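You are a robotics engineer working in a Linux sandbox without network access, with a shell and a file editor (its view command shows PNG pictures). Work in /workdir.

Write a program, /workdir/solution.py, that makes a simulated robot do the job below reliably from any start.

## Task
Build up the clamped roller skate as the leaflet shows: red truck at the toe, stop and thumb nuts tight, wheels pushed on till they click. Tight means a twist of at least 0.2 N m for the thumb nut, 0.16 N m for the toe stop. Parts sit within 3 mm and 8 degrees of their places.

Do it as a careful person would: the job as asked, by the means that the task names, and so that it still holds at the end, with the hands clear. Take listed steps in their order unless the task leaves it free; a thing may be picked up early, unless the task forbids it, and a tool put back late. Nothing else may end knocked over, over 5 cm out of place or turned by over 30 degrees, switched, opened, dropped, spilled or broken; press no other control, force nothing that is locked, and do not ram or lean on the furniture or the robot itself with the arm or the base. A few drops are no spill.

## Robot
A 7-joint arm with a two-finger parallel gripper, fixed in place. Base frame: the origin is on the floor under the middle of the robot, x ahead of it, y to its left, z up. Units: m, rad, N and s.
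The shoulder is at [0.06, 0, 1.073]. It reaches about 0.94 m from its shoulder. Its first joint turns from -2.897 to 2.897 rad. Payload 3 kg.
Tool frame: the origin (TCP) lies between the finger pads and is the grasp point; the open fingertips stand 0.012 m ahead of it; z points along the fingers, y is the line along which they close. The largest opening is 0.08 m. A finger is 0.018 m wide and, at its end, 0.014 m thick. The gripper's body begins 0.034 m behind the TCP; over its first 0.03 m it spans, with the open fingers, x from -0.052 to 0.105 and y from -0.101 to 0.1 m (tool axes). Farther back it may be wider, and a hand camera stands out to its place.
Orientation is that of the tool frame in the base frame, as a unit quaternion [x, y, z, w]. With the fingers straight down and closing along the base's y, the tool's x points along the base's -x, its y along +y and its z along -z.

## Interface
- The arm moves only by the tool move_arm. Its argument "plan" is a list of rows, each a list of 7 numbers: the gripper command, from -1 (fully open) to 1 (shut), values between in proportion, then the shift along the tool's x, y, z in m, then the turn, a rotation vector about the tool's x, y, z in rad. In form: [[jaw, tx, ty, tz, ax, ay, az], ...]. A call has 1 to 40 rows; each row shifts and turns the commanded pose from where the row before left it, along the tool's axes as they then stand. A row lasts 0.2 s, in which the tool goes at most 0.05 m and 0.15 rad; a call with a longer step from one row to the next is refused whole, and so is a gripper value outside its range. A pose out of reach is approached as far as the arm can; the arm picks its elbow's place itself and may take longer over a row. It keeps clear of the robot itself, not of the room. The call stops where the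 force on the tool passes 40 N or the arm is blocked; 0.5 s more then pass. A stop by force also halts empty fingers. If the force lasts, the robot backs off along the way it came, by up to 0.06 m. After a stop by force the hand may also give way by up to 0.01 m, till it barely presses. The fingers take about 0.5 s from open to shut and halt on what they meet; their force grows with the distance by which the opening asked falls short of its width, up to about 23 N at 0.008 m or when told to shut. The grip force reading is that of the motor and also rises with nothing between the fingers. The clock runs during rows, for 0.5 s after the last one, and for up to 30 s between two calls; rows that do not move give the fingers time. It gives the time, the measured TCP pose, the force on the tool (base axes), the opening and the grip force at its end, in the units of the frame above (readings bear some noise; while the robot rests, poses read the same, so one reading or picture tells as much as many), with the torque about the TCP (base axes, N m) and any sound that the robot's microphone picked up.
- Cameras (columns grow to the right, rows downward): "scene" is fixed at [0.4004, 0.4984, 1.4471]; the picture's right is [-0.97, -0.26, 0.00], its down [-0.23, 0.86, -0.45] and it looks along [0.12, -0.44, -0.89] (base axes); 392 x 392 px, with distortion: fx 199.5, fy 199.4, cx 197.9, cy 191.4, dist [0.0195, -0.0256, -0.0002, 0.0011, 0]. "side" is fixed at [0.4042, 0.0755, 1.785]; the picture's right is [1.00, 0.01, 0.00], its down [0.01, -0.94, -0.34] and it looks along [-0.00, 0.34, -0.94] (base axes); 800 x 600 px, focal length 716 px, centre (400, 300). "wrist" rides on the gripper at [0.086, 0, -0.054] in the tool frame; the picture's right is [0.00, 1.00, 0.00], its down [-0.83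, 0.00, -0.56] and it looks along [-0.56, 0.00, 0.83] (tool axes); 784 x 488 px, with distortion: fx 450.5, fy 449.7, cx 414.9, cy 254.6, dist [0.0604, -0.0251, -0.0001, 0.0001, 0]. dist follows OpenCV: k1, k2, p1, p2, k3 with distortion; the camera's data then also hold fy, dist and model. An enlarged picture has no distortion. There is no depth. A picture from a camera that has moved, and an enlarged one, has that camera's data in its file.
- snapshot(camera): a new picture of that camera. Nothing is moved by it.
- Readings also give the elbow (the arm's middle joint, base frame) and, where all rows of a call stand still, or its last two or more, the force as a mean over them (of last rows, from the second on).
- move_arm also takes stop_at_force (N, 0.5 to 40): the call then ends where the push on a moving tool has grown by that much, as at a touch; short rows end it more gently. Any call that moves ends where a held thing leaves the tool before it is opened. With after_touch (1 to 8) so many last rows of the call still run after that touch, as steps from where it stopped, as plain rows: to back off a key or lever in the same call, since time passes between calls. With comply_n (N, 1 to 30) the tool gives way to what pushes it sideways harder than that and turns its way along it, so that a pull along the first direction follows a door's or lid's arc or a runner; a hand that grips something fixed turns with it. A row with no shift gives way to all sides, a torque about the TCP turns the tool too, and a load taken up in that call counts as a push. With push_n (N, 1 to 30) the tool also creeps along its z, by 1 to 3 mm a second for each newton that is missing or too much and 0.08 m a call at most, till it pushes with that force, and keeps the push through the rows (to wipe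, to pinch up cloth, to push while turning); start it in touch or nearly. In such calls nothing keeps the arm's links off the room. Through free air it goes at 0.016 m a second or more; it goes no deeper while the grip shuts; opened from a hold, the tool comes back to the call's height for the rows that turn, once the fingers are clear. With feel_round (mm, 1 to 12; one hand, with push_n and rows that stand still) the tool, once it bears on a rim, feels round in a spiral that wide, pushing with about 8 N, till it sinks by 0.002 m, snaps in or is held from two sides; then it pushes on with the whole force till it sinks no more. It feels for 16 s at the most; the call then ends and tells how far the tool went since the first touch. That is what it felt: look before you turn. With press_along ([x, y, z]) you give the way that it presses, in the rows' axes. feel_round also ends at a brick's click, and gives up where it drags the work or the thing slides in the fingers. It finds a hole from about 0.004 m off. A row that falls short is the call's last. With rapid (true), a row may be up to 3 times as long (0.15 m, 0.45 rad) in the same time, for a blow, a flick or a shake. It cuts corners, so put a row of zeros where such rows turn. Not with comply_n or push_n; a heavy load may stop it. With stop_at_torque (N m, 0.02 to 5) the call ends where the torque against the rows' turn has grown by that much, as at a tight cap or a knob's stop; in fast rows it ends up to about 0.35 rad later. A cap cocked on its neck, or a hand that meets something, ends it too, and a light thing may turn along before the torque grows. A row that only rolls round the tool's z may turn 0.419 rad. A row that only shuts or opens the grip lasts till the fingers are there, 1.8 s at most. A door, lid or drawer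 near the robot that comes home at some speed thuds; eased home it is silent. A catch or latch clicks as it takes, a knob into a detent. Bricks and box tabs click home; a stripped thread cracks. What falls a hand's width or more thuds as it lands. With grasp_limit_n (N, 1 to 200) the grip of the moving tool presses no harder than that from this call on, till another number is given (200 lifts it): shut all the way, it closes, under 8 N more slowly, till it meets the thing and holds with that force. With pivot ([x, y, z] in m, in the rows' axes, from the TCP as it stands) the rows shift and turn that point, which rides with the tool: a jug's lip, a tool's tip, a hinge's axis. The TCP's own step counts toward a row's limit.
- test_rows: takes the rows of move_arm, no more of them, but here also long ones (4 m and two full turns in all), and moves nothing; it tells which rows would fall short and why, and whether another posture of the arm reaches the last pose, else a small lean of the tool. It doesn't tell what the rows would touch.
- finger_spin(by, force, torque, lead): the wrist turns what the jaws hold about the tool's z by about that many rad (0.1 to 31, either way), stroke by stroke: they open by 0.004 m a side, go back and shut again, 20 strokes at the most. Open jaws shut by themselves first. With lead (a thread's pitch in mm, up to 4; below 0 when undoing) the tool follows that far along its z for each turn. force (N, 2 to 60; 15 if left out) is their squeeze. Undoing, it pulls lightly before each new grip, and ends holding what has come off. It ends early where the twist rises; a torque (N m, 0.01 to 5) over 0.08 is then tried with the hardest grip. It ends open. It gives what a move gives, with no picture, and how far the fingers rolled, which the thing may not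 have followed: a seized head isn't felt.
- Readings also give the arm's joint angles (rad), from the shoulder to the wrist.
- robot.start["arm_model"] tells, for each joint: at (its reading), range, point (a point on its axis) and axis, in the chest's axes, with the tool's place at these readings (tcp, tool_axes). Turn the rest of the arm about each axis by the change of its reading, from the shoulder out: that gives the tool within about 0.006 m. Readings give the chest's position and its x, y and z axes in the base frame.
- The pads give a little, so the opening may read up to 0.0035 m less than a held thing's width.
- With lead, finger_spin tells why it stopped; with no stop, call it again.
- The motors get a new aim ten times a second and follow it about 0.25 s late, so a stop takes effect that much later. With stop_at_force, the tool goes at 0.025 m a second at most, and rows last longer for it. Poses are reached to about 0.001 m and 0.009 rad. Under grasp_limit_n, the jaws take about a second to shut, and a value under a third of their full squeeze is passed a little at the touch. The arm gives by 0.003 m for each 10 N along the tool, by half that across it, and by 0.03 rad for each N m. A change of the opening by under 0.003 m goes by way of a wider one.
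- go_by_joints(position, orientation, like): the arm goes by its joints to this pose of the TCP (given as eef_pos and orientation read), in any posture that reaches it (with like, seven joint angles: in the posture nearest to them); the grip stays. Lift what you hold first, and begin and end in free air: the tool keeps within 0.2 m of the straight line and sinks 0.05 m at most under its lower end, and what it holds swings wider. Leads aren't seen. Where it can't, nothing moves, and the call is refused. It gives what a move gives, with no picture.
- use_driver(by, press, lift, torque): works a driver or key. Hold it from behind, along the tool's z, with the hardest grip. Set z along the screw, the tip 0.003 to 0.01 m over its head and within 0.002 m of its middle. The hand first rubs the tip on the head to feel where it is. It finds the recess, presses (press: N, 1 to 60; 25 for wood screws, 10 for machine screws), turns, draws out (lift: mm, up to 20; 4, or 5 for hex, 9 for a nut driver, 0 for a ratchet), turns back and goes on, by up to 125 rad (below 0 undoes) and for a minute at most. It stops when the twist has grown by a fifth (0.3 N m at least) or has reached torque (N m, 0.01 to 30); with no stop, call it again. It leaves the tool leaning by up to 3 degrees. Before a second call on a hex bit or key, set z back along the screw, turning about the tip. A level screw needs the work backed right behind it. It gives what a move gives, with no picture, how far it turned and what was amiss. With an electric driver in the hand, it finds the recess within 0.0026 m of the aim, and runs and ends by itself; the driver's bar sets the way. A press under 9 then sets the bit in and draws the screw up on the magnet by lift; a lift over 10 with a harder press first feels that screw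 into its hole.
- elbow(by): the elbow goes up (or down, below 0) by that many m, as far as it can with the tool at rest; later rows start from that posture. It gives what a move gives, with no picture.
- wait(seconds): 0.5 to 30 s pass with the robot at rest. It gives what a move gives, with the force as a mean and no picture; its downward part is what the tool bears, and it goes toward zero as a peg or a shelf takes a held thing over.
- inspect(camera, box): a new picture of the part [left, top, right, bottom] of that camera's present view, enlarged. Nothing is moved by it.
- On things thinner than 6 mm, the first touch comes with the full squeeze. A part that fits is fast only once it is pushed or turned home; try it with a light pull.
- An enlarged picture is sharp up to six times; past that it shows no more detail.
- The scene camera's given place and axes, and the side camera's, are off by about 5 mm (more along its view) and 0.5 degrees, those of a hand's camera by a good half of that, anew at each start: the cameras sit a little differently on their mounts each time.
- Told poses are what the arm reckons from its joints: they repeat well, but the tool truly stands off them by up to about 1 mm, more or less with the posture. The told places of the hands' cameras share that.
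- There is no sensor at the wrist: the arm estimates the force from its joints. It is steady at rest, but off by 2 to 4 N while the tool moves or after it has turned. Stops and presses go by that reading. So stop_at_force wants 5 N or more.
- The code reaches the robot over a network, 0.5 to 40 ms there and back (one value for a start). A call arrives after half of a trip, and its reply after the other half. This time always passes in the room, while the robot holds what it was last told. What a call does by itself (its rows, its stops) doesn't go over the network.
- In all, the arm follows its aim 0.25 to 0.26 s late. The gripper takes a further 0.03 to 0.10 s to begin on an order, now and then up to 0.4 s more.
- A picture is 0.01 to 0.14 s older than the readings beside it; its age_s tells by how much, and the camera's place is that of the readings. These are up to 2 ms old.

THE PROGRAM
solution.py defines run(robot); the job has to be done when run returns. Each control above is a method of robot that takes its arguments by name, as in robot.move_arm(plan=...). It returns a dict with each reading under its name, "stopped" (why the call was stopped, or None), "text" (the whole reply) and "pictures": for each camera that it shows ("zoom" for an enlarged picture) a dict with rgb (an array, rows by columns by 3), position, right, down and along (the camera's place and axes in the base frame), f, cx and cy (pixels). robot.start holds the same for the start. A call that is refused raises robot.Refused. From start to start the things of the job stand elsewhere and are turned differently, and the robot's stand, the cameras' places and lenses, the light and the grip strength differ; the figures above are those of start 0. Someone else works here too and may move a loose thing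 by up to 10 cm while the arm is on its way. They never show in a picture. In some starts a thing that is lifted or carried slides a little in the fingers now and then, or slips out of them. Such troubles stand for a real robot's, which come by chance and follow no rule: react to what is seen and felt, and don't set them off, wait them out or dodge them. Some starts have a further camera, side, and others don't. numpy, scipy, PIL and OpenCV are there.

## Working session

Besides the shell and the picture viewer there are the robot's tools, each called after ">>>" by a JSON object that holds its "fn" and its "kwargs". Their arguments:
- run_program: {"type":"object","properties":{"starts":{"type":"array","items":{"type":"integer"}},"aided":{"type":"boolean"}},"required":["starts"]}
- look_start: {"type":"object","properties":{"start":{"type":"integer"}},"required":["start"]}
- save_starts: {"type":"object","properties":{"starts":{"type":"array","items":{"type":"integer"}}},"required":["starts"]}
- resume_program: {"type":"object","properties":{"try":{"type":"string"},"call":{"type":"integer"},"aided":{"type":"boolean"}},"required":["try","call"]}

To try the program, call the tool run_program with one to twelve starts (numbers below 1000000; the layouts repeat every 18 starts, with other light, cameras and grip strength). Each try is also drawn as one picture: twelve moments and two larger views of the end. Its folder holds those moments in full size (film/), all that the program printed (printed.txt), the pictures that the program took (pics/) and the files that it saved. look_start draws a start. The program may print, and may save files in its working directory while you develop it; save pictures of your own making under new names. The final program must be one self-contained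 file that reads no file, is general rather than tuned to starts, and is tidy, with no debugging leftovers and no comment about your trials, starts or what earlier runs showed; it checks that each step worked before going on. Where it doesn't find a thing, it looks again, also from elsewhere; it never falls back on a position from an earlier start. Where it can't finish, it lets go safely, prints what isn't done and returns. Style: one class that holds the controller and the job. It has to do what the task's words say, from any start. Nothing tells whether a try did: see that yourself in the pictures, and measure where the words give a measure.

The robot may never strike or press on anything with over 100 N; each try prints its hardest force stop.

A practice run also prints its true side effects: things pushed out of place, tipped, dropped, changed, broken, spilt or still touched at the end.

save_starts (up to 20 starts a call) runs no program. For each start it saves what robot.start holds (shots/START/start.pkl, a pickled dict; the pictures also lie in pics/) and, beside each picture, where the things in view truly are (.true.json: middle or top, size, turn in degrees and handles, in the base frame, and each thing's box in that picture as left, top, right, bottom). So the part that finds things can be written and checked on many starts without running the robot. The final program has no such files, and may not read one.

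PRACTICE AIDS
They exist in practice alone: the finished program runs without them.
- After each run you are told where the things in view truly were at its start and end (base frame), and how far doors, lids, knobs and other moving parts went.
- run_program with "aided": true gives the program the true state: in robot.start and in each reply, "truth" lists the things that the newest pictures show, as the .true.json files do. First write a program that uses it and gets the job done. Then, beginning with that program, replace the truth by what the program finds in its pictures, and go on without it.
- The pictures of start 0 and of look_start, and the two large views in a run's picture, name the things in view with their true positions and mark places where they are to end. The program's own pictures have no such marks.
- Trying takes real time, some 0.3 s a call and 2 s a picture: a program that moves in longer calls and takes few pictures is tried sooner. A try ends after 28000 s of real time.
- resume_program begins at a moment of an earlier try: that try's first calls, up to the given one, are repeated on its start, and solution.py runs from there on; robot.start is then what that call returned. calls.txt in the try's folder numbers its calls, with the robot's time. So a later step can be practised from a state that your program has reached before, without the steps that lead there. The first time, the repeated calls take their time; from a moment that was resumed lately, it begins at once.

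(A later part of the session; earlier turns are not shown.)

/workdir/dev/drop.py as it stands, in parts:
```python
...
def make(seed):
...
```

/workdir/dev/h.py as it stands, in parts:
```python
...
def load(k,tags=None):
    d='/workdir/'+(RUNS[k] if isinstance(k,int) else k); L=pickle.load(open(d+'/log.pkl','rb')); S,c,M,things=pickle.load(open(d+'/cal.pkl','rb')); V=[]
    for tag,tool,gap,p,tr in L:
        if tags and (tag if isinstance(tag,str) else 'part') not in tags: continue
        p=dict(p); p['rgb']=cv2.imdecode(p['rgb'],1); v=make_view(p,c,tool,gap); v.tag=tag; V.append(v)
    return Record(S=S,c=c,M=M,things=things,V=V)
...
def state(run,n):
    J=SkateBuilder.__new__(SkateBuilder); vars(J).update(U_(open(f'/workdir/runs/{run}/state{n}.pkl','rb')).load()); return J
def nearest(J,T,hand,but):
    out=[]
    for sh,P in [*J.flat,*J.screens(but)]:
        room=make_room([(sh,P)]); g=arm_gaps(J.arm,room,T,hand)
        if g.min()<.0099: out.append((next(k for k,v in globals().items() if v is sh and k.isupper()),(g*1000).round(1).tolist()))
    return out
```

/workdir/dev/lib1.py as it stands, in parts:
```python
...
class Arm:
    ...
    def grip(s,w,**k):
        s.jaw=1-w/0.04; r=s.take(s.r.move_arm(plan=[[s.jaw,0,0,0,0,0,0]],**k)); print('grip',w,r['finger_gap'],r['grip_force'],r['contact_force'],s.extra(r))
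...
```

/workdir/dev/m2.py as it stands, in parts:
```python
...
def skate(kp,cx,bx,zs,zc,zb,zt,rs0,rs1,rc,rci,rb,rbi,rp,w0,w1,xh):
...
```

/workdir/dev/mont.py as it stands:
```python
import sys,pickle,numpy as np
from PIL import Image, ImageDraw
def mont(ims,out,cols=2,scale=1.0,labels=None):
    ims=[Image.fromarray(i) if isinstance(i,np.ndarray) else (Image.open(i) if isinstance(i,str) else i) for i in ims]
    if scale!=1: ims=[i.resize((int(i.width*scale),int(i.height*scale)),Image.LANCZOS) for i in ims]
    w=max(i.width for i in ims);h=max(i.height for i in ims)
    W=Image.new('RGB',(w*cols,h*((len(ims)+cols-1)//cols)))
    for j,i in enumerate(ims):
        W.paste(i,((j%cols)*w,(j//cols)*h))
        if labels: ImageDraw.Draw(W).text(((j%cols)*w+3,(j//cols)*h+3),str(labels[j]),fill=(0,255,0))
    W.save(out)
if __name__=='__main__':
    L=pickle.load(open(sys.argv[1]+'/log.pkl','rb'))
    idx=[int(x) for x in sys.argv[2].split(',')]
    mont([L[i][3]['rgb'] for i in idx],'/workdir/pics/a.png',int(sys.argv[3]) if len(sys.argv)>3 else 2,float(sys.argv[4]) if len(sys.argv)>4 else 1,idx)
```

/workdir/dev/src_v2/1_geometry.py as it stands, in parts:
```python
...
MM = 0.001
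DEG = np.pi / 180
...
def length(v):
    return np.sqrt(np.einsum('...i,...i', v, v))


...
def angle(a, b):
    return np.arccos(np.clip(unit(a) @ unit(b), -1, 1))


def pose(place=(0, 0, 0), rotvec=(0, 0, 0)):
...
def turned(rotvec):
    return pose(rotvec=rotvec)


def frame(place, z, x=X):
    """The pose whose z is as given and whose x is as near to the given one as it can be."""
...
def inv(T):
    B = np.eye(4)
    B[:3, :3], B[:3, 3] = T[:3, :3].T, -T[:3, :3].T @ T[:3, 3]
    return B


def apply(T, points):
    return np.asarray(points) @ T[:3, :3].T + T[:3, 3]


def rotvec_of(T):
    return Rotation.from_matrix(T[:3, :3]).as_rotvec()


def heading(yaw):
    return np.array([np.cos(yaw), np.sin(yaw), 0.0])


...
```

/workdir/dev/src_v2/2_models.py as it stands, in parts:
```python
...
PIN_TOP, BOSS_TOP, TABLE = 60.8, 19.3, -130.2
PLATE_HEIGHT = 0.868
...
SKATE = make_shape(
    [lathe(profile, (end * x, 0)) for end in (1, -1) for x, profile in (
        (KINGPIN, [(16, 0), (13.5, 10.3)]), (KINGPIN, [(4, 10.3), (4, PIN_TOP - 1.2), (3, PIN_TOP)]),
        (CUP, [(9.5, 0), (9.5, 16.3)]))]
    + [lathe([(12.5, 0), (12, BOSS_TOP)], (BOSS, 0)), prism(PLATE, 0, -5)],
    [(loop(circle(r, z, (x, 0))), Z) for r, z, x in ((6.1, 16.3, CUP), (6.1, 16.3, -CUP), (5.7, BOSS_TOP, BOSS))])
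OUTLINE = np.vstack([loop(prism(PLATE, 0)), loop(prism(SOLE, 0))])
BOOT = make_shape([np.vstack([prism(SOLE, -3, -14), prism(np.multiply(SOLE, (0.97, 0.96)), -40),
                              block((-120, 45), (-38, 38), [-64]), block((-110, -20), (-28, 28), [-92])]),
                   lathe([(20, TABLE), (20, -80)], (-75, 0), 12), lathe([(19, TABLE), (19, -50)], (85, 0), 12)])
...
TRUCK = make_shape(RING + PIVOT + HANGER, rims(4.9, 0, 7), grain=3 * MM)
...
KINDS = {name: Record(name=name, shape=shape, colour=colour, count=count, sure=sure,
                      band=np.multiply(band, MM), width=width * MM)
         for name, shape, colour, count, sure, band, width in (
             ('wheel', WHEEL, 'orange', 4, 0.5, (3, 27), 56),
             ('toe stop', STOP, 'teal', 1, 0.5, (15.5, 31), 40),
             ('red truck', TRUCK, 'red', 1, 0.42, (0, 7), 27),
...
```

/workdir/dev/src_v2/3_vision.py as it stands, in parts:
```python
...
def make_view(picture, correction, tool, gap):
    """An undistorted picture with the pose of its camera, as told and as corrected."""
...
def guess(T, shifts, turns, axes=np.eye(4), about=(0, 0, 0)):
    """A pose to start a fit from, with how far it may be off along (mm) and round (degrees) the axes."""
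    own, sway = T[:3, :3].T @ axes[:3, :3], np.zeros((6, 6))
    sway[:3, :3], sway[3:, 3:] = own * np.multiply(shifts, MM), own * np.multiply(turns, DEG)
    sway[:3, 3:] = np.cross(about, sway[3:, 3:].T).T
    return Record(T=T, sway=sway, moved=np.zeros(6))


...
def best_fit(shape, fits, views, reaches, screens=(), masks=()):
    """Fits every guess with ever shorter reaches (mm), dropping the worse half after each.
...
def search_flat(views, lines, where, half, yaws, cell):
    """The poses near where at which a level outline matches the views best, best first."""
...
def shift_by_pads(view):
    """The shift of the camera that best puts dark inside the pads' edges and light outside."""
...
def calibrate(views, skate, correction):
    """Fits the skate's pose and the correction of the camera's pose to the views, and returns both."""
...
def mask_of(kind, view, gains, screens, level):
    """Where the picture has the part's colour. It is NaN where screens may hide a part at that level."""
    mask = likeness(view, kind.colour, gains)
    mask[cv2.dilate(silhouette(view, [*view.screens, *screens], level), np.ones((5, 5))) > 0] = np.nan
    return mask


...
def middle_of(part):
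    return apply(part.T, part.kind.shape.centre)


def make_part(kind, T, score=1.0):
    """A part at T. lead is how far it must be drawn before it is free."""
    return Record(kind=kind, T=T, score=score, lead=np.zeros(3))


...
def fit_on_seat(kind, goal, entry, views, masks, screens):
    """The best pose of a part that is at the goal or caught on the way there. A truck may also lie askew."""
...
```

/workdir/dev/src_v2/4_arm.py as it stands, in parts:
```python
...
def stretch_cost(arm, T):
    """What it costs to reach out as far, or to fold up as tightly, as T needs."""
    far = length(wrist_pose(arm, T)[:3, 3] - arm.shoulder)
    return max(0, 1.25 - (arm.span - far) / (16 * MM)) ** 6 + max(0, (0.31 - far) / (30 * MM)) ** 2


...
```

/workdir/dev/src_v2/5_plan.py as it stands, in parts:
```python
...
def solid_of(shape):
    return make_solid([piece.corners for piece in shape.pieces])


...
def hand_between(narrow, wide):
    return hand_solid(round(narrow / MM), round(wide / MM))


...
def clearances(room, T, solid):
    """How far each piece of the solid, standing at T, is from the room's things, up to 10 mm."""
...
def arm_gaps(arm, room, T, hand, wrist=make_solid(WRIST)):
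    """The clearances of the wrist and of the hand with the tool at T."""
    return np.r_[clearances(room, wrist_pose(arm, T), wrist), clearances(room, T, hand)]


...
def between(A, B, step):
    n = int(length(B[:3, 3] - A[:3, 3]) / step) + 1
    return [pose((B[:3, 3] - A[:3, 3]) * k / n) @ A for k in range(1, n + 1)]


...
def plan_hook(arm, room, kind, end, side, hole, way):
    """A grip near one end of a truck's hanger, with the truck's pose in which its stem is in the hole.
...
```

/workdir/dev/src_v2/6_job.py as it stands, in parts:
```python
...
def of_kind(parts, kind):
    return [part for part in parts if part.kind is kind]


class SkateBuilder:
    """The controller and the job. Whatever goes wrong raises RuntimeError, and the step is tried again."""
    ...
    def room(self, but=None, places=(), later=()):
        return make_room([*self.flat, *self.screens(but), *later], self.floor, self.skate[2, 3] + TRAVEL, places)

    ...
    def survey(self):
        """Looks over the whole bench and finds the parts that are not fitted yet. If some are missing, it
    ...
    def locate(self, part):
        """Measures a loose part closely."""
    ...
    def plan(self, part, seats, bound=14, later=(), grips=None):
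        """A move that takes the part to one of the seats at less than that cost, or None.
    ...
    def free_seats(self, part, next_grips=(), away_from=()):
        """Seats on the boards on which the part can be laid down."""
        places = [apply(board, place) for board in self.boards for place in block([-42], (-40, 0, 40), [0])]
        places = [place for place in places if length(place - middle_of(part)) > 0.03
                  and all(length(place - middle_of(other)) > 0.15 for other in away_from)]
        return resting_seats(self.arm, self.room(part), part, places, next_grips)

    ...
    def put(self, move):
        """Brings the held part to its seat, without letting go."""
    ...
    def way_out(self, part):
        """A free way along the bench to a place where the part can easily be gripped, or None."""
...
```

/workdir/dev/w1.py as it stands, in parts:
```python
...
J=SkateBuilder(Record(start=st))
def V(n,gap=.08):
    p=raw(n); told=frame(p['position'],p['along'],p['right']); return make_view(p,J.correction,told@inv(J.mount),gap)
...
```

```bash
cd /workdir/dev && cat > w4.py <<'P'
from w1 import *
J.skate,J.correction,gains=pickle.load(open('w1.pkl','rb'))
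scr=[(BOOT,J.skate),(SKATE,J.skate)]+[(s.kind.shape,J.skate@s.T) for s in J.steps[:13] if s is not J.steps[5]]
T0=J.skate@J.steps[5].T
def show(t,f,T0): D=inv(T0)@f.T; print(t,round(f.score,2),round(f.merit),(D[:3,3]*1000).round(1),(rotvec_of(D)/DEG).round(1), 'wheel at',((f.T@J.steps[13].T)[:3,3]-(T0@J.steps[13].T)[:3,3]).round(4)*1000)
k=KINDS['red truck']
vs=[V(308),V(310)]; masks=[mask_of(k,v,gains,[],0) for v in vs]
f=fit_on_seat(k,T0,J.steps[5].entry,vs,masks,scr[:2+5]); show('examine',f,T0); T=f.T
for pair in ((743,745),(813,815),(881,883),(952,954),(1018,1020),(1086,1088)):
    vs=[V(n) for n in pair]
    f=best_fit(TRUCK,[guess(T,1,2)],vs,[2.5,2,1.5,1,1],scr); show(pair,f,T0); T=f.T if f.score>.27 else T
    for r in (-4,4):
        f=best_fit(TRUCK,[guess(T0@turned(X*r*DEG),1,2)],vs,[2.5,2,1.5,1,1],scr); show(f'    {r}',f,T0)
P
python3 w4.py; cd ../runs/037_start10815; cat printed.txt | head -3; ls pics | grep png | sort -n | tr '\n' ' '
```

```text
examine 0.49 258 [ 1.  -1.1  1.9] [-2.3  5.1  1.6] wheel at [ 1.2  0.3 -2.1]
(743, 745) 0.29 16 [ 0.9 -0.7  2.3] [-1.4  4.1  1.8] wheel at [ 0.9  0.5 -0.6]
    -4 0.35 33 [0.  0.2 0.3] [-3.5 -0.3  0.2] wheel at [-0.2  1.3 -2. ]
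    4 0.32 25 [ 0.5 -0.1  0.9] [ 3.2  0.3 -0.4] wheel at [ 0.8 -1.4  3. ]
(813, 815) 0.28 9 [ 0.9 -0.4  2.6] [-2.5  3.4  1.3] wheel at [ 0.9  0.9 -0.8]
    -4 0.33 25 [0.5 0.3 0.8] [-2.9 -0.5 -0.3] wheel at [ 0.6  1.1 -1. ]
    4 0.33 27 [ 1.  -0.6 -0.3] [ 3.9 -1.4  0.5] wheel at [ 0.1 -1.7  3. ]
(881, 883) 0.3 19 [ 0.8 -0.5  2.6] [-2.6  3.3  1. ] wheel at [ 1.1  0.7 -0.8]
    -4 0.34 31 [0.5 0.4 0.3] [-3.5 -0.4 -0.8] wheel at [ 1.   1.  -1.9]
    4 0.34 30 [ 0.8 -0.1  0.4] [ 3.  -1.2 -0.2] wheel at [ 0.5 -1.3  3. ]
(952, 954) 0.3 19 [ 0.7 -0.6  2.5] [-2.8  2.5  0.8] wheel at [ 0.8  0.6 -0.7]
    -4 0.35 34 [0.2 0.4 0.6] [-3.4 -0.4 -0.9] wheel at [ 0.8  0.9 -1.6]
    4 0.32 22 [ 0.6 -0.4  0.3] [ 2.4 -0.6 -0.5] wheel at [ 0.7 -1.4  2.2]
(1018, 1020) 0.3 17 [ 0.8 -0.4  2.4] [-2.8  2.2  0.5] wheel at [ 1.1  0.6 -0.6]
    -4 0.32 24 [0.5 0.5 0.6] [-3.2 -0.6 -0.8] wheel at [ 0.9  1.  -1.4]
    4 0.32 24 [ 1.  -0.3 -0.2] [ 3.2 -1.1 -0.3] wheel at [ 0.8 -1.5  2.5]
(1086, 1088) 0.31 21 [ 0.7 -0.3  2.2] [-2.9  2.2  0.5] wheel at [ 1.   0.8 -0.8]
    -4 0.35 36 [0.6 0.4 0.3] [-3.5 -0.5 -0.9] wheel at [ 1.   1.1 -1.9]
    4 0.35 34 [ 0.8 -0.3 -0.1] [ 2.9 -1.3 -0.2] wheel at [ 0.5 -1.4  2.5]
looking round: the yellow cushion is no longer where it was
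looking round: the silver truck cannot serve as a hook
looking round: the silver truck cannot serve as a hook
000_scene.png 000_side.png 000_wrist.png 002_wrist.png 005_zoom.png 006_zoom.png 007_zoom.png 009_zoom.png 011_zoom.png 014_zoom.png 016_zoom.png 020_wrist.png 022_wrist.png 025_wrist.png 027_wrist.png 030_wrist.png 033_wrist.png 035_wrist.png 038_zoom.png 040_zoom.png 046_zoom.png 052_wrist.png 055_wrist.png 057_wrist.png 060_wrist.png 062_wrist.png 065_wrist.png 067_wrist.png 070_zoom.png 072_zoom.png 077_zoom.png 087_zoom.png 101_zoom.png 103_zoom.png 107_wrist.png 109_wrist.png 111_wrist.png 113_wrist.png 115_wrist.png 118_wrist.png 120_wrist.png 123_zoom.png 125_zoom.png 129_wrist.png 131_wrist.png 133_wrist.png 135_wrist.png 137_wrist.png 139_wrist.png 142_wrist.png 145_zoom.png 147_zoom.png 151_wrist.png 153_wrist.png 155_wrist.png 157_wrist.png 159_wrist.png 161_wrist.png 163_wrist.png 166_zoom.png 168_zoom.png 172_wrist.png 174_wrist.png 176_wrist.png 178_wrist.png 180_wrist.png 182_wrist.png 184_wrist.png 187_zoom.png 189_zoom.png 193_wrist.png 195_wrist.png 197_wrist.png 199_wrist.png 201_wrist.png 203_wrist.png 205_wrist.png 208_zoom.png 210_zoom.png 214_wrist.png 216_wrist.png 218_wrist.png 220_wrist.png 222_wrist.png 224_wrist.png 226_wrist.png 229_zoom.png 231_zoom.png 234_zoom.png 236_zoom.png 240_zoom.png 249_zoom.png 252_zoom.png 255_wrist.png 257_wrist.png 259_wrist.png 261_wrist.png 263_wrist.png 265_wrist.png 267_wrist.png 269_zoom.png 271_zoom.png 273_zoom.png 276_zoom.png 279_wrist.png 281_wrist.png 283_wrist.png 285_wrist.png 287_wrist.png 289_wrist.png 291_wrist.png 293_wrist.png 295_wrist.png 297_wrist.png 300_wrist.png 302_wrist.png 304_wrist.png 306_zoom.png 308_zoom.png 310_zoom.png 312_zoom.png 315_wrist.png 317_wrist.png 319_wrist.png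 321_wrist.png 323_wrist.png 326_wrist.png 328_wrist.png 330_wrist.png 332_wrist.png 334_wrist.png 336_wrist.png 338_wrist.png 340_wrist.png 342_zoom.png 344_zoom.png 346_zoom.png 349_zoom.png 352_wrist.png 354_wrist.png 356_wrist.png 358_wrist.png 360_wrist.png 362_wrist.png 364_wrist.png 366_wrist.png 368_wrist.png 370_wrist.png 372_wrist.png 374_wrist.png 376_wrist.png 379_wrist.png 381_zoom.png 383_zoom.png 385_zoom.png 387_zoom.png 390_wrist.png 392_wrist.png 394_wrist.png 396_wrist.png 398_wrist.png 400_wrist.png 402_wrist.png 405_wrist.png 407_wrist.png 409_wrist.png 411_wrist.png 413_wrist.png 415_wrist.png 417_wrist.png 419_zoom.png 421_zoom.png 423_zoom.png 425_zoom.png 428_wrist.png 430_wrist.png 433_wrist.png 435_wrist.png 437_wrist.png 439_wrist.png 441_wrist.png 443_wrist.png 445_wrist.png 447_wrist.png 449_wrist.png 451_wrist.png 453_wrist.png 455_wrist.png 457_zoom.png 460_zoom.png 462_zoom.png 464_zoom.png 467_wrist.png 469_wrist.png 471_wrist.png 473_wrist.png 475_wrist.png 477_wrist.png 479_wrist.png 481_wrist.png 483_wrist.png 485_wrist.png 487_wrist.png 490_wrist.png 492_wrist.png 494_wrist.png 496_zoom.png 498_zoom.png 
```

```bash
cd /workdir/runs/037_start10815/pics && cat > /workdir/dev/mm.py <<'P'
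import cv2,numpy as np,glob,sys
def m(names,out='/workdir/dev/tmp.png',cols=3,w=520):
    ims=[]
    for n in names:
        f=glob.glob(f'{int(n):03d}_[wz]*.png')[0]; im=cv2.imread(f); im=cv2.resize(im,(w,int(w*.62)),interpolation=cv2.INTER_AREA); cv2.putText(im,str(n),(5,20),0,.7,(0,255,0),2); ims.append(im)
    while len(ims)%cols: ims.append(ims[0]*0)
    cv2.imwrite(out,np.vstack([np.hstack(ims[k:k+cols]) for k in range(0,len(ims),cols)]))
m(sys.argv[1:])
P
python3 /workdir/dev/mm.py 38 70 101 111 115 118 234 249 252 265 273 276
```

```text
(no output)
```

View /workdir/dev/tmp.png

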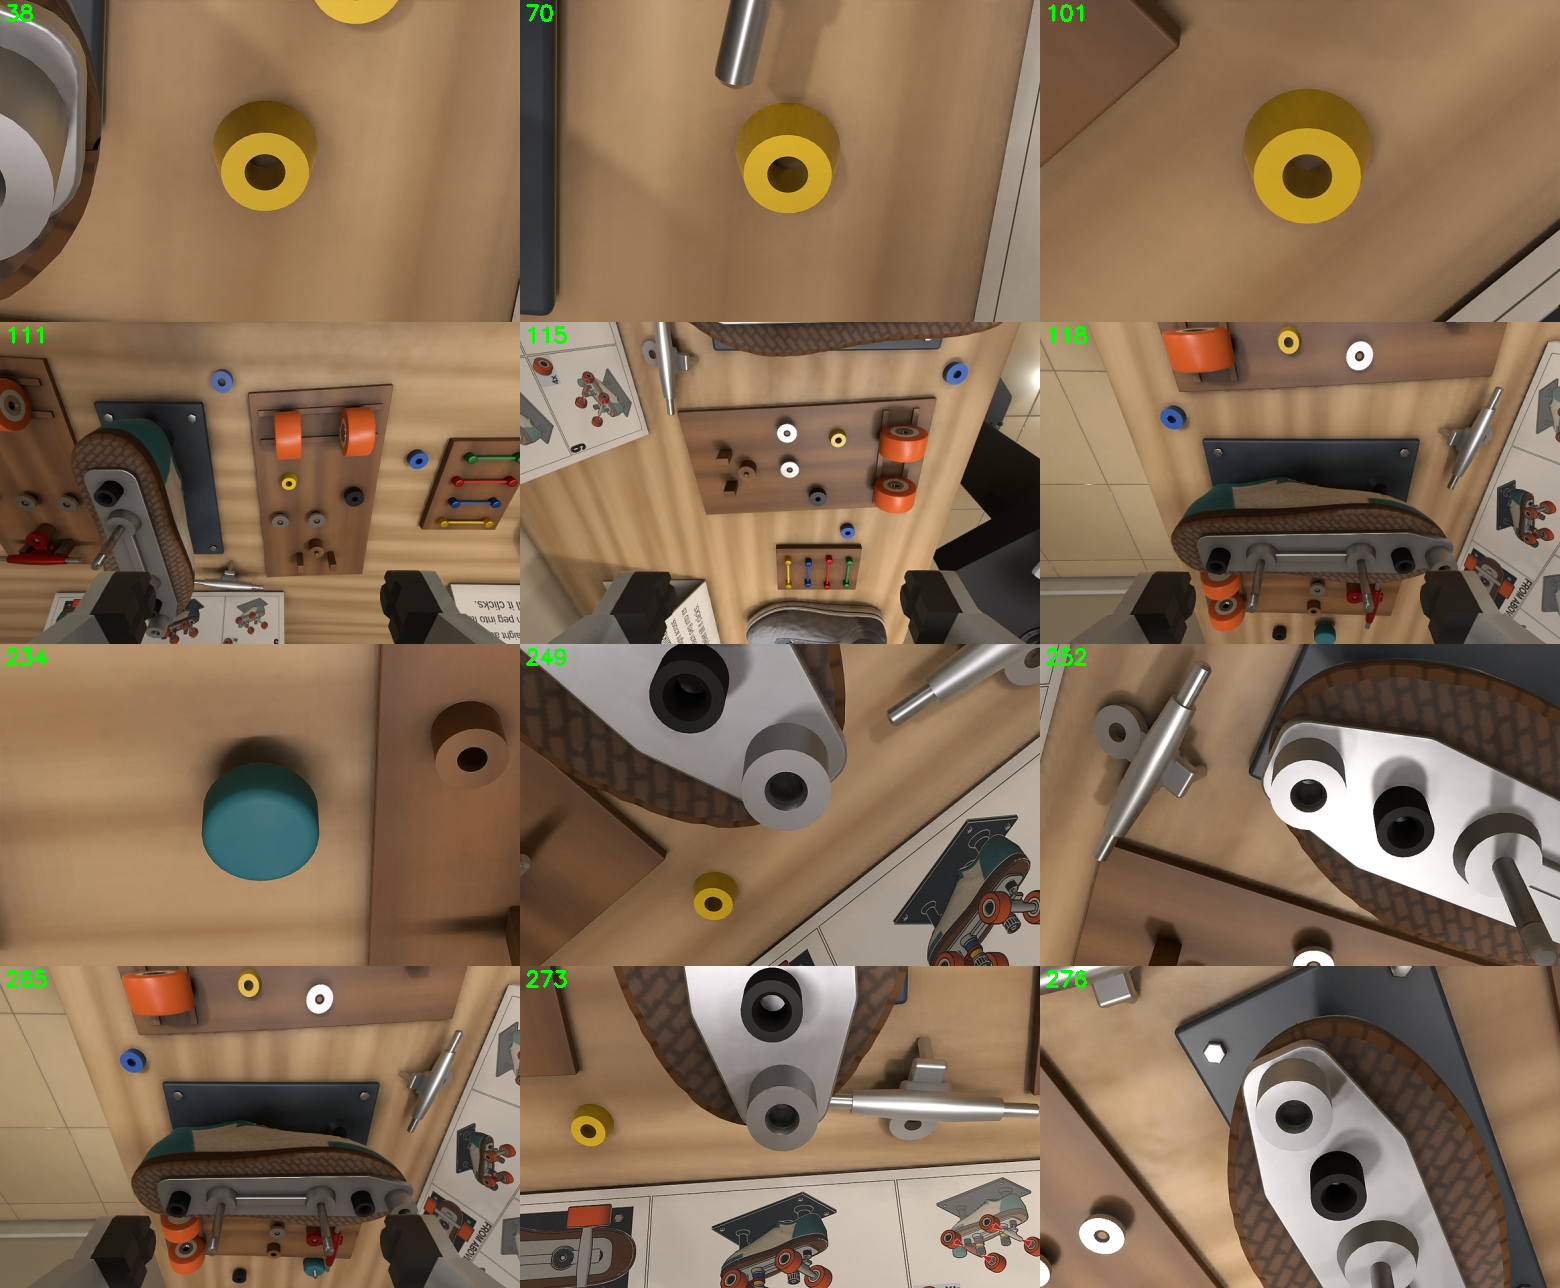

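```bash
cd /workdir/dev && cat > x1.py <<'P'
from h import *
import json
run='/workdir/runs/037_start10815/pics/'
def raw(n):
    f=glob.glob(run+f'{n:03d}_[wz]*.json')[0]; p=json.load(open(f)); p['rgb']=cv2.imread(f[:-4]+'png')[...,::-1]; return p
st=pickle.load(open('/workdir/shots/10815/start.pkl','rb'))
SkateBuilder.log=lambda s,*a:None
J=SkateBuilder(Record(start=st))
def V(n,gap=.08):
    p=raw(n); told=frame(p['position'],p['along'],p['right']); return make_view(p,J.correction,told@inv(J.mount),gap)
class P_(pickle.Pickler):
    def persistent_id(s,o):
        if isinstance(o,Record):
            for k,v in globals().items():
                if v is o and k.isupper() and hasattr(v,'pieces'): return k
            for k,v in KINDS.items():
                if v is o: return 'K'+k
if __name__=='__main__':
    view=V(2); J.correction=pose(shift_by_pads(view)); view.T=view.told@J.correction
    where = pose(heading(.45) * (.62) + Z * PLATE_HEIGHT)
    poses = search_flat([view], OUTLINE, where, 0.33, np.arange(0, 360, 3) * DEG, 3 * MM)
    T = best_fit(SKATE, [guess(T @ pose(Z * z * MM), 5, (0, 0, 3)) for T in poses[:2] for z in (-4, 1, 6)], [view], [6, 4, 3, 2]).T
    views=[V(n) for n in (5,9,11,14,16)]; pads=[V(6),V(7)]
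    T=search_flat(views, OUTLINE, T, 0.03, np.arange(-8, 9) * DEG, 1.5 * MM)[0]
    T = best_fit(SKATE, [guess(T @ pose(Z * z * MM), 5, (0, 0, 3)) for z in (-6, -2, 2)], views, [4, 3, 2]).T
    J.skate,J.correction=calibrate(views+pads,T,J.correction); print(J.skate,best_fit(SKATE, [guess(J.skate, 0, 0)], views, [1.5]).score)
    J.floor=J.skate[2,3]+TABLE*MM; J.open_to=lambda g:None
    for ns in ((20,22,25,27,30,33,35),(255,257,259,261,263,265,267)):
        J.look_round=lambda o:[V(n) for n in ns]; J.survey()
        for p in J.loose: print(p.kind.name,middle_of(p).round(3),(apply(inv(J.skate),middle_of(p))*1000).round(),round(p.score,2),round(angle(p.T[:3,2],Z)/DEG))
    for kind,ns in (('toe stop',(269,271)),('yellow cushion',(101,103))):
        J.study=lambda *a:[V(n) for n in ns]; p=max(of_kind(J.loose,KINDS[kind]),key=lambda p:p.T[0,3]); J.locate(p); print(kind,middle_of(p),p.T[:3,2])
    P_(open('/workdir/runs/037_start10815/state0.pkl','wb')).dump({a:v for a,v in vars(J).items() if a not in('robot','reply','first_views','open_to','look_round','study')})
P
python3 x1.py; cd ../runs/037_start10815/pics; python3 /workdir/dev/mm.py 240 269 271 306 308 257
```

```text
[[ 0.707 -0.707  0.     0.666]
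 [ 0.707  0.707  0.     0.06 ]
 [ 0.     0.     1.     0.87 ]
 [ 0.     0.     0.     1.   ]] 0.6936998681948083
wheel [0.417 0.161 0.775] [-104.  247.  -95.] 0.83 90
wheel [ 0.729 -0.2    0.776] [-139. -228.  -94.] 0.79 90
wheel [0.477 0.107 0.776] [-100.  167.  -94.] 0.75 90
wheel [ 0.675 -0.141  0.777] [-135. -149.  -93.] 0.7 90
toe stop [ 0.91  -0.151  0.758] [  23. -322. -112.] 0.65 3
red truck [ 0.866 -0.022  0.772] [  84. -199.  -98.] 0.6 1
blue cushion [0.491 0.014 0.746] [-155.   91. -124.] 0.83 1
blue cushion [0.386 0.267 0.745] [ -51.  344. -125.] 0.82 0
yellow cushion [0.83  0.132 0.746] [ 167.  -65. -124.] 0.84 0
yellow cushion [0.808 0.176 0.746] [ 182.  -19. -124.] 0.78 0
thumb nut [0.48  0.249 0.755] [   3.  265. -115.] 0.79 0
thumb nut [ 0.861 -0.224  0.748] [ -63. -339. -122.] 0.72 2
silver truck [0.745 0.239 0.753] [ 183.   71. -117.] 0.58 21
washer [0.586 0.206 0.76 ] [  47.  160. -110.] 0.77 1
washer [ 0.773 -0.032  0.761] [  12. -141. -109.] 0.77 1
washer [ 0.81  -0.072  0.761] [   9. -196. -109.] 0.74 1
washer [0.545 0.243 0.76 ] [  44.  215. -110.] 0.74 1
wheel [ 0.729 -0.2    0.776] [-139. -229.  -94.] 0.84 90
wheel [0.417 0.161 0.775] [-104.  247.  -95.] 0.78 90
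wheel [0.477 0.108 0.776] [-100.  167.  -94.] 0.7 90
wheel [ 0.675 -0.141  0.777] [-135. -149.  -93.] 0.69 90
toe stop [ 0.937 -0.101  0.744] [  78. -305. -126.] 0.72 0
red truck [ 0.866 -0.022  0.771] [  84. -200.  -99.] 0.61 1
blue cushion [0.491 0.014 0.746] [-155.   91. -124.] 0.84 1
blue cushion [0.386 0.267 0.746] [ -51.  344. -124.] 0.78 1
yellow cushion [0.881 0.107 0.746] [ 186. -119. -124.] 0.8 1
yellow cushion [0.53  0.166 0.754] [ -21.  171. -116.] 0.79 0
thumb nut [0.481 0.248 0.755] [   2.  264. -115.] 0.77 1
thumb nut [ 0.862 -0.225  0.748] [ -63. -340. -122.] 0.72 2
silver truck [0.745 0.239 0.752] [ 183.   71. -117.] 0.56 21
washer [ 0.811 -0.073  0.761] [   9. -196. -109.] 0.76 1
washer [ 0.774 -0.032  0.761] [  12. -141. -109.] 0.74 1
washer [0.586 0.206 0.761] [  47.  160. -109.] 0.74 1
washer [0.545 0.243 0.76 ] [  44.  214. -110.] 0.7 1
toe stop [ 0.937 -0.1    0.757] [ 0.003 -0.002 -1.   ]
yellow cushion [0.881 0.107 0.746] [0.018 0.003 1.   ]
```

View /workdir/dev/tmp.png

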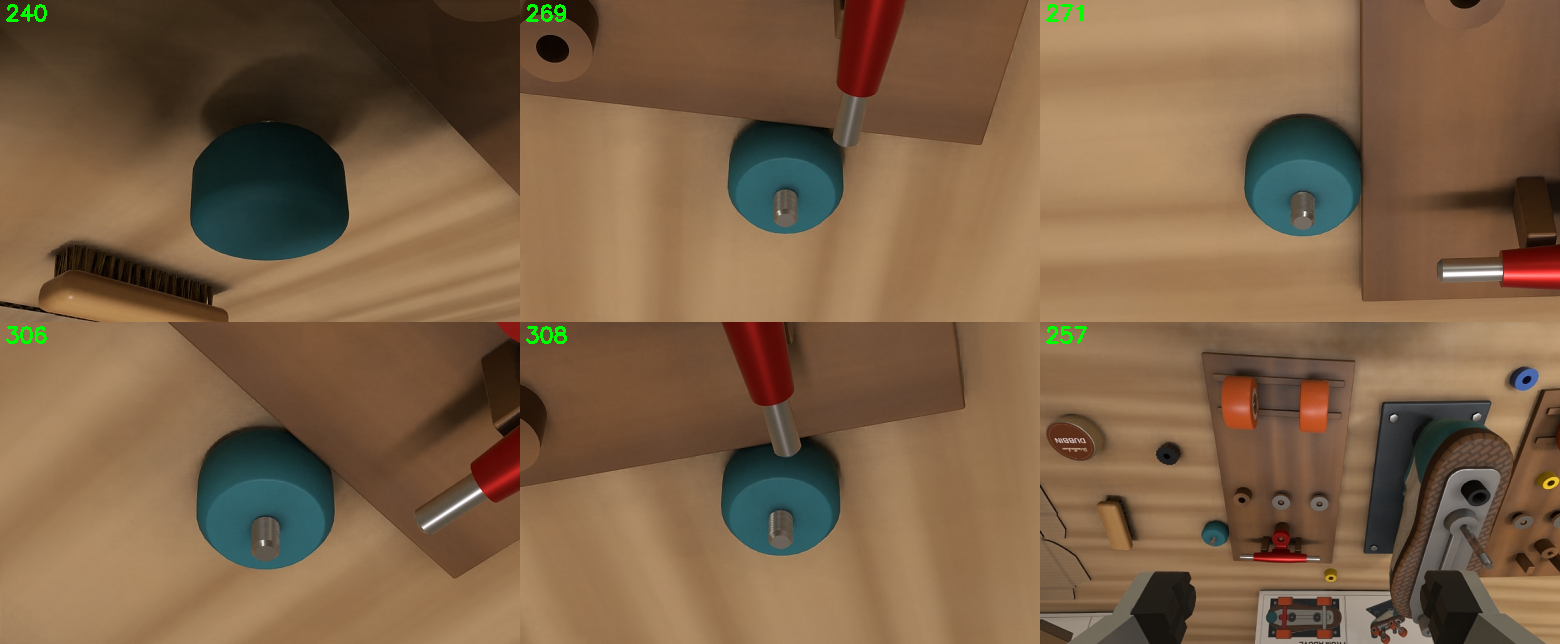

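```bash
cd /workdir/dev && cat > x2.py <<'P'
from h import *
SkateBuilder.log=lambda s,*a:None
J=state('037_start10815',0)
def desc(m): return None if not m else f"c{m.cost:.1f} {m.make.__name__} {m.values.round(1)} lean {angle(m.T[:3,2],-Z)/DEG:.0f} stretch {stretch_cost(J.arm,m.T):.1f} top {stretch_cost(J.arm,m.top):.1f} gaps {(m.gaps*1000).round(1)} put{angle(m.put.goal[:3,2],Z)/DEG:.0f}"
al=J.loose
for kind in ('toe stop','yellow cushion','silver truck'):
    p=max(of_kind(al,KINDS[kind]),key=lambda p:p.T[0,3]); J.loose=al
    for b in (14,40):
        t=time.time(); print(kind,b,desc(J.plan(p,J.free_seats(p),b)),round(time.time()-t))
    J.loose=[p]
    t=time.time(); print('  alone',desc(J.plan(p,J.free_seats(p),14)),round(time.time()-t))
P
python3 x2.py
```

```text
toe stop 14 None 1
toe stop 40 None 3
  alone None 2
yellow cushion 14 None 10
yellow cushion 40 None 15
  alone None 11
silver truck 14 c1.1 grip_on_hanger [ 90.    0.    4.9 -25.5  32.8   7.    0. ] lean 12 stretch 0.0 top 0.0 gaps [10.  10.   8.6 10.  10.  10.  10.  10.  10.   6.3 10.   2.8 10. ] put22 2
silver truck 40 c1.1 grip_on_hanger [ 90.    0.    4.9 -25.5  32.8   7.    0. ] lean 12 stretch 0.0 top 0.0 gaps [10.  10.   8.6 10.  10.  10.  10.  10.  10.   6.3 10.   2.8 10. ] put22 1
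  alone c1.0 grip_on_hanger [ 90.    0.    4.9 -25.5  32.8   7.    0. ] lean 12 stretch 0.0 top 0.0 gaps [10.  10.   8.6 10.  10.  10.  10.  10.  10.   6.3 10.   2.8 10. ] put22 2
```

```bash
cd /workdir/dev && cat > x3.py <<'P'
from h import *
SkateBuilder.log=lambda s,*a:None
J=state('037_start10815',0)
al=J.loose
p=max(of_kind(al,KINDS['yellow cushion']),key=lambda p:p.T[0,3]); hole=middle_of(p)
print('span',J.arm.span,J.arm.wrist, 'leaflet',(inv(J.skate)@J.tall[2][1])[:3,3], 'part in leaflet',apply(inv(J.tall[2][1]),hole))
way=J.way_out(p); print(way)
for truck in [t for t in al if t.kind.shape is TRUCK]:
    J.loose=[o for o in al if o is not p]; room=J.room(truck,[hole,hole+way]); print(truck.kind.name,length(middle_of(truck)-hole-way))
    for e,s in product((90,-90),(1,-1)):
        t=time.time(); h=plan_hook(J.arm,room,truck.kind,e,s,hole,way); T=h.goal@inv(h.grip.held)
        print(e,s,round(h.cost,1),h.values.round(0),'stretch',round(stretch_cost(J.arm,T),1),'lean',round(angle(T[:3,2],-Z)/DEG),(arm_gaps(J.arm,room,T,hand_between(.013,.016))*1000).round(1),nearest(J,T,hand_between(.013,.016),truck),round(time.time()-t))
P
python3 x3.py; sed -n 1,200p ../src/2_models.py | head -c 9000
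```

```text
span 0.7194273755933815 [ 0.087  0.015 -0.207] leaflet [ 0.23  -0.042 -0.127] part in leaflet [-0.044 -0.078  0.003]
[-0.059 -0.01   0.   ]
red truck 0.12888917437009415
90 1 0.7 [-13.  36.  15. 188.  11.  -4.] stretch 0.0 lean 31 [10. 10. 10. 10. 10. 10. 10. 10. 10. 10. 10. 10. 10.] [] 8
90 -1 0.2 [10. 36. -7. 22.  2. -7.] stretch 0.0 lean 16 [10. 10. 10. 10. 10. 10. 10. 10. 10. 10. 10. 10. 10.] [] 6
-90 1 0.4 [ 16.  37.  -9. 196.   2. -12.] stretch 0.0 lean 25 [10. 10. 10. 10. 10. 10. 10. 10. 10. 10. 10. 10. 10.] [] 9
-90 -1 1.1 [-22.  37.  23.   7.   9.   9.] stretch 0.1 lean 36 [10. 10. 10. 10. 10. 10. 10. 10. 10. 10. 10. 10. 10.] [] 10
silver truck 0.16249985934517283
90 1 1.1 [-18.  37.   6. 191.   1. -11.] stretch 0.4 lean 24 [10.  10.   7.8 10.  10.  10.  10.  10.  10.  10.  10.  10.  10. ] [('TRUCK', [10.0, 10.0, 7.8, 10.0, 10.0, 10.0, 10.0, 10.0, 10.0, 10.0, 10.0, 10.0, 10.0])] 13
90 -1 0.2 [  9.  36.   0.  22.   5. -12.] stretch 0.0 lean 16 [10.  10.  10.  10.  10.  10.  10.  10.  10.  10.   9.5 10.  10. ] [('TRUCK', [10.0, 10.0, 10.0, 10.0, 10.0, 10.0, 10.0, 10.0, 10.0, 10.0, 9.5, 10.0, 10.0])] 8
-90 1 0.5 [ 14.  36.  -7. 196.   1. -12.] stretch 0.1 lean 22 [10.  10.   8.8 10.  10.  10.  10.  10.  10.  10.  10.  10.  10. ] [('TRUCK', [10.0, 10.0, 8.8, 10.0, 10.0, 10.0, 10.0, 10.0, 10.0, 10.0, 10.0, 10.0, 10.0])] 8
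-90 -1 1.9 [-17.  36.  25.  10.   3.  12.] stretch 0.3 lean 26 [10.  10.   8.6  8.3 10.  10.  10.  10.  10.  10.  10.  10.  10. ] [('TRUCK', [10.0, 10.0, 8.6, 8.3, 10.0, 10.0, 10.0, 10.0, 10.0, 10.0, 10.0, 10.0, 10.0])] 15
# ------------------------------------------------------------------------- the things (sizes in mm)

# The skate's frame lies on its plate midway between the kingpins, with x toward the toe.
KINGPIN, CUP, BOSS = 47, 87, 122
PIN_TOP, BOSS_TOP, TABLE = 60.8, 19.3, -130.2
PLATE_HEIGHT = 0.868
PLATE = mirrored([(-107.5, 12), (-105.5, 18), (-101.5, 22), (-95.5, 23.6), (90, 27.4), (128, 14), (134, 9), (137, 0)])
SOLE = [(-134, 0), (-131, 15), (-120, 28), (-100, 34), (-60, 38), (-20, 41), (20, 47), (50, 50), (70, 48.5), (90, 43),
        (108, 33), (122, 21), (134, 4), (135, -10), (131, -23), (120, -36), (100, -47), (65, -51.5), (20, -47),
        (-15, -39), (-45, -36.5), (-75, -37), (-100, -35), (-120, -28), (-131, -15)]
SKATE = make_shape(
    [lathe(profile, (end * x, 0)) for end in (1, -1) for x, profile in (
        (KINGPIN, [(16, 0), (13.5, 10.3)]), (KINGPIN, [(4, 10.3), (4, PIN_TOP - 1.2), (3, PIN_TOP)]),
        (CUP, [(9.5, 0), (9.5, 16.3)]))]
    + [lathe([(12.5, 0), (12, BOSS_TOP)], (BOSS, 0)), prism(PLATE, 0, -5)],
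    [(loop(circle(r, z, (x, 0))), Z) for r, z, x in ((6.1, 16.3, CUP), (6.1, 16.3, -CUP), (5.7, BOSS_TOP, BOSS))])
OUTLINE = np.vstack([loop(prism(PLATE, 0)), loop(prism(SOLE, 0))])
BOOT = make_shape([np.vstack([prism(SOLE, -3, -14), prism(np.multiply(SOLE, (0.97, 0.96)), -40),
                              block((-120, 45), (-38, 38), [-64]), block((-110, -20), (-28, 28), [-92])]),
                   lathe([(20, TABLE), (20, -80)], (-75, 0), 12), lathe([(19, TABLE), (19, -50)], (85, 0), 12)])
BASE = make_shape([block((-130, 130), (-65, 65), (TABLE, TABLE + 8))]
                  + [lathe([(7, TABLE + 8), (7, TABLE + 12)], at, 6) for at in product((-111, 111), (-50, 50))])

# A parts board's frame lies on the middle of its top, with the wheels' rails toward -x.
BOARD = make_shape(
    [block((-165, 165), (-85, 85), (-8, 0)), lathe([(12, 0), (12, 20)], (85, 0), 16)]
    + [block((x - 3, x + 3), (-75, 75), (0, 4)) for x in (-140, -102)]
    + [block((106, 118), (y - 5, y + 5), (0, 30)) for y in (-26, 26)]
    + [lathe([(7, 0), (7, 10)], (25, 0), 12)], grain=4 * MM)
BOARD_OUTLINE = np.vstack([loop(prism([(-x, -y), (x, -y), (x, y), (-x, y)], 0)) + X * at * MM
                           for x, y, at in ((165, 85, 0), (3, 75, -140), (3, 75, -102))])
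STOP_HOLDER = make_shape([lathe([(11, 0), (11, 18)], (25, -55), 12)])
# The posts and the peg that bear a truck, with a margin, and a washer's stand in the washer's frame.
TRUCK_STAND = make_shape([block((104.5, 119.5), (y - 6.5, y + 6.5), (0, 30)) for y in (-26, 26)]
                         + [lathe([(3.5, 20), (3.5, 30)], (85, 0), 8)])
WASHER_STAND = make_shape([lathe([(7, -10), (7, 0)], n=12), lathe([(3.5, 0), (3.5, 6)], n=8)])

# The leaflet's frame lies on the table under the middle of its front edge.
LEAFLET = make_shape([np.vstack([block((0, 3), (-210, 210), [3]), block((151, 154), (-210, 210), [263])])],
                     grain=5 * MM, step=7 * MM)


def rims(radius, bottom, top):
    return [(loop(circle(radius, bottom)), -Z), (loop(circle(radius, top)), Z)]


def hanger(profile):
    return lathe(profile, n=24)[:, [0, 2, 1]] + np.array([27, 0, 18]) * MM


# A part's frame lies on its hole or stem, at the end that goes on first, and it goes on along -z.
WASHER = make_shape([lathe([(12.9, 0), (12.9, 4)])], rims(4.5, 0, 4))
BARREL = make_shape([lathe([(12, 0), (12, 12)])], rims(4.5, 0, 12))
CONE = make_shape([lathe([(12, 0), (9.85, 12)])], rims(4.5, 0, 12))
NUT = make_shape([lathe([(9, 0), (9, 4)]), lathe([(13.2, 4), (13.2, 16)])], rims(4.3, 0, 16))
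STOP = make_shape([lathe([(3, 0), (4, 1), (4, 12)], n=16), lathe([(17, 12), (20, 17), (20, 30.3), (19, 32.6), (17.2, 33.8)])],
                  rims(17.2, 12, 33.8)[1:])
WHEEL = make_shape([lathe([(17, 0), (27.2, 1), (28, 3.4), (28, 26.6), (27.2, 29), (17, 30)], n=40)],
                   rims(17, 0, 30) + rims(11, 0, 30) + rims(5.6, 0, 30)[:1], grain=3 * MM)
RING = [lathe([(13.5, 0), (13.5, 7)])]
PIVOT = [block((10, 44), (-8.75, 8.75), (0, 7)), lathe([(2.5, -20), (3.6, -19), (3.6, 0)], (40, 0), 16)]
STEM_TIP = np.array([40, 0, -20]) * MM
HANGER = [hanger([(6.15, -40), (7.8, -20), (8.15, 0), (7.8, 20), (6.15, 40)]),
          hanger([(3, -61), (4, -60), (4, 60), (3, 61)]), block((22.8, 31.2), (-13.9, 13.9), (0, 18))]
TRUCK = make_shape(RING + PIVOT + HANGER, rims(4.9, 0, 7), grain=3 * MM)

# In the order in which they are sought. band is the stretch of the axis along which the pads hold a
# part, width its width there, and sure the score above which a fit of it needs no rival.
KINDS = {name: Record(name=name, shape=shape, colour=colour, count=count, sure=sure,
                      band=np.multiply(band, MM), width=width * MM)
         for name, shape, colour, count, sure, band, width in (
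             ('wheel', WHEEL, 'orange', 4, 0.5, (3, 27), 56),
             ('toe stop', STOP, 'teal', 1, 0.5, (15.5, 31), 40),
             ('red truck', TRUCK, 'red', 1, 0.42, (0, 7), 27),
             ('blue cushion', BARREL, 'blue', 2, 0.5, (0, 12), 24),
             ('yellow cushion', CONE, 'yellow', 2, 0.5, (0, 8), 24),
             ('thumb nut', NUT, 'black', 2, 0.5, (4, 16), 26.4),
             ('silver truck', TRUCK, 'metal', 1, 0.42, (0, 7), 27),
             ('washer', WASHER, 'metal', 4, 0.55, (0, 4), 25.8))}

# One finger in the tool's frame, with its pad's face at y = 0.
FINGER = make_shape([block((-8.7, 8.7), (-0.5, 14), (-6, 12)),
                     np.vstack([block((-8.7, 8.7), (1, 14), [-6]), block((-10.5, 10.5), (1, 26), (-20, -36))])])
# The rest of the hand: its body, the box on it, its cable, the flange, the last link, the camera and its stalk.
HAND = make_shape([np.vstack([block((-19, 19), (-96, 96), [-33.7]), block((-19.5, 19.5), (-101, 101), [-40]),
                              block((-22, 22), (-101, 101), [-102])]),
                   block((-53, -19), (-17, 17), (-46.5, -85)), block((-6, 6), (44, 101), (-102, -124)),
                   lathe([(33, -88), (33, -104)], n=8),
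                   np.vstack([lathe([(47, -104), (49, -165)], n=10), block((-39, 39), [-45], (-104, -152)),
                              block((-33, 33), [-89], (-105, -134))]),
                   apply(pose(np.array([86, 0, -54]) * MM, -Y * 34 * DEG), block((-13, 13), (-13, 13), (0.5, -30))),
                   np.vstack([block([20], (-10, 10), (-88, -104)), block([85], (-10, 10), (-62, -84))])], step=10 * MM)
# The wrist, round its centre, with z along the tool's and x away from the last joint.
WRIST = [lathe([(56, -50), (56, 60), (50, 128)], n=10)[:, [0, 2, 1]], lathe([(49, 50), (49, -84)], (-88, 0), 10)]
# Where the dark pads end on the side toward the camera, with the hand wide open.
PAD_LINES = np.array([line for side in (1, -1) for line in (
    [(8.5, side * 49.3, -4), (8.5, side * 49.3, 7)], [(8.5, side * 41, 9.58), (8.5, side * 48, 9.78)])]) * MM
PAD_EDGES = Record(pieces=[], marks=[(PAD_LINES, X)], grain=0.7 * MM)


def fingers(tool, gap):
    return [(FINGER, tool @ turned(Z * half_turn) @ pose(Y * gap / 2)) for half_turn in (0, np.pi)]
```

```bash
cd /workdir/dev && cat > x4.py <<'P'
from x1 import *
import x1
K=state('037_start10815',0); vars(J).update(vars(K)); J.open_to=lambda g:None
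J.first_views=[V(n) for n in (20,22,25,27,30,33,35)]
J.loose=[]
J.look_round=lambda o:[V(n) for n in (107,109,111,113,115,118,120)]; J.survey()
print([(p.kind.name,round(p.score,2)) for p in J.loose])
p=max(of_kind(J.loose,KINDS['yellow cushion']),key=lambda p:p.T[0,3]); J.study=lambda *a:[V(123),V(125)]; J.locate(p); J.tool=V(125).tool
hole=middle_of(p); print(hole,p.T[:3,2]); al=J.loose
room, solid, middle = J.room(p), solid_of(p.kind.shape), hole
ways = [heading(yaw * DEG) * far * MM for yaw, far in product(range(0, 360, 10), (60, 95))]
for way in sorted(ways, key=lambda way: length(middle + way - J.arm.shoulder) + length(way) / 2):
    moved = make_part(p.kind, pose(way) @ p.T)
    free = min(clearances(room, pose(Z * 5 * MM) @ T, solid).min() for T in between(p.T, moved.T, 10 * MM)[1:])
    if free>.002:
        m=J.plan(moved,J.free_seats(moved)[:1],6); print(way,round(free*1000,1),m and round(m.cost,1),[round(length(middle_of(t)-hole-way),3) for t in al if t.kind.shape is TRUCK])
P
python3 x4.py
```

```text
[('wheel', np.float64(0.78)), ('wheel', np.float64(0.78)), ('wheel', np.float64(0.71)), ('wheel', np.float64(0.69)), ('toe stop', np.float64(0.64)), ('red truck', np.float64(0.61)), ('blue cushion', np.float64(0.83)), ('blue cushion', np.float64(0.79)), ('yellow cushion', np.float64(0.83)), ('yellow cushion', np.float64(0.79)), ('thumb nut', np.float64(0.76)), ('thumb nut', np.float64(0.7)), ('silver truck', np.float64(0.56)), ('washer', np.float64(0.77)), ('washer', np.float64(0.76)), ('washer', np.float64(0.73)), ('washer', np.float64(0.7))]
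[0.881 0.107 0.746] [-0.001  0.012  1.   ]
[-0.089  0.032  0.   ] 3.3 None [np.float64(0.179), np.float64(0.111)]
[-0.059 -0.01   0.   ] 5.0 None [np.float64(0.129), np.float64(0.162)]
[-0.06  0.    0.  ] 5.0 None [np.float64(0.139), np.float64(0.153)]
[-0.059  0.01   0.   ] 5.0 None [np.float64(0.148), np.float64(0.144)]
[-0.082  0.047  0.   ] 5.0 2.1 [np.float64(0.19), np.float64(0.101)]
[-0.056  0.021  0.   ] 5.0 2.5 [np.float64(0.157), np.float64(0.137)]
[-0.052  0.03   0.   ] 5.0 2.0 [np.float64(0.165), np.float64(0.133)]
[-0.073  0.061  0.   ] 5.0 None [np.float64(0.2), np.float64(0.096)]
[-0.046  0.039  0.   ] 5.0 None [np.float64(0.172), np.float64(0.13)]
[-0.039  0.046  0.   ] 5.0 None [np.float64(0.178), np.float64(0.13)]
[-0.061  0.073  0.   ] 5.0 3.4 [np.float64(0.208), np.float64(0.096)]
[-0.03   0.052  0.   ] 5.0 None [np.float64(0.183), np.float64(0.133)]
[-0.047  0.082  0.   ] 5.0 None [np.float64(0.215), np.float64(0.102)]
[-0.021  0.056  0.   ] 5.0 None [np.float64(0.187), np.float64(0.138)]
[ 0.03  -0.052  0.   ] 5.0 None [np.float64(0.093), np.float64(0.248)]
[ 0.039 -0.046  0.   ] 5.0 None [np.float64(0.102), np.float64(0.25)]
[ 0.046 -0.039  0.   ] 5.0 None [np.float64(0.112), np.float64(0.25)]
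[ 0.052 -0.03   0.   ] 5.0 None [np.float64(0.122), np.float64(0.248)]
[ 0.056 -0.021  0.   ] 5.0 None [np.float64(0.132), np.float64(0.246)]
[ 0.061 -0.073  0.   ] 5.0 None [np.float64(0.098), np.float64(0.285)]
[ 0.073 -0.061  0.   ] 5.0 None [np.float64(0.114), np.float64(0.285)]
[ 0.082 -0.048  0.   ] 5.0 None [np.float64(0.129), np.float64(0.283)]
```

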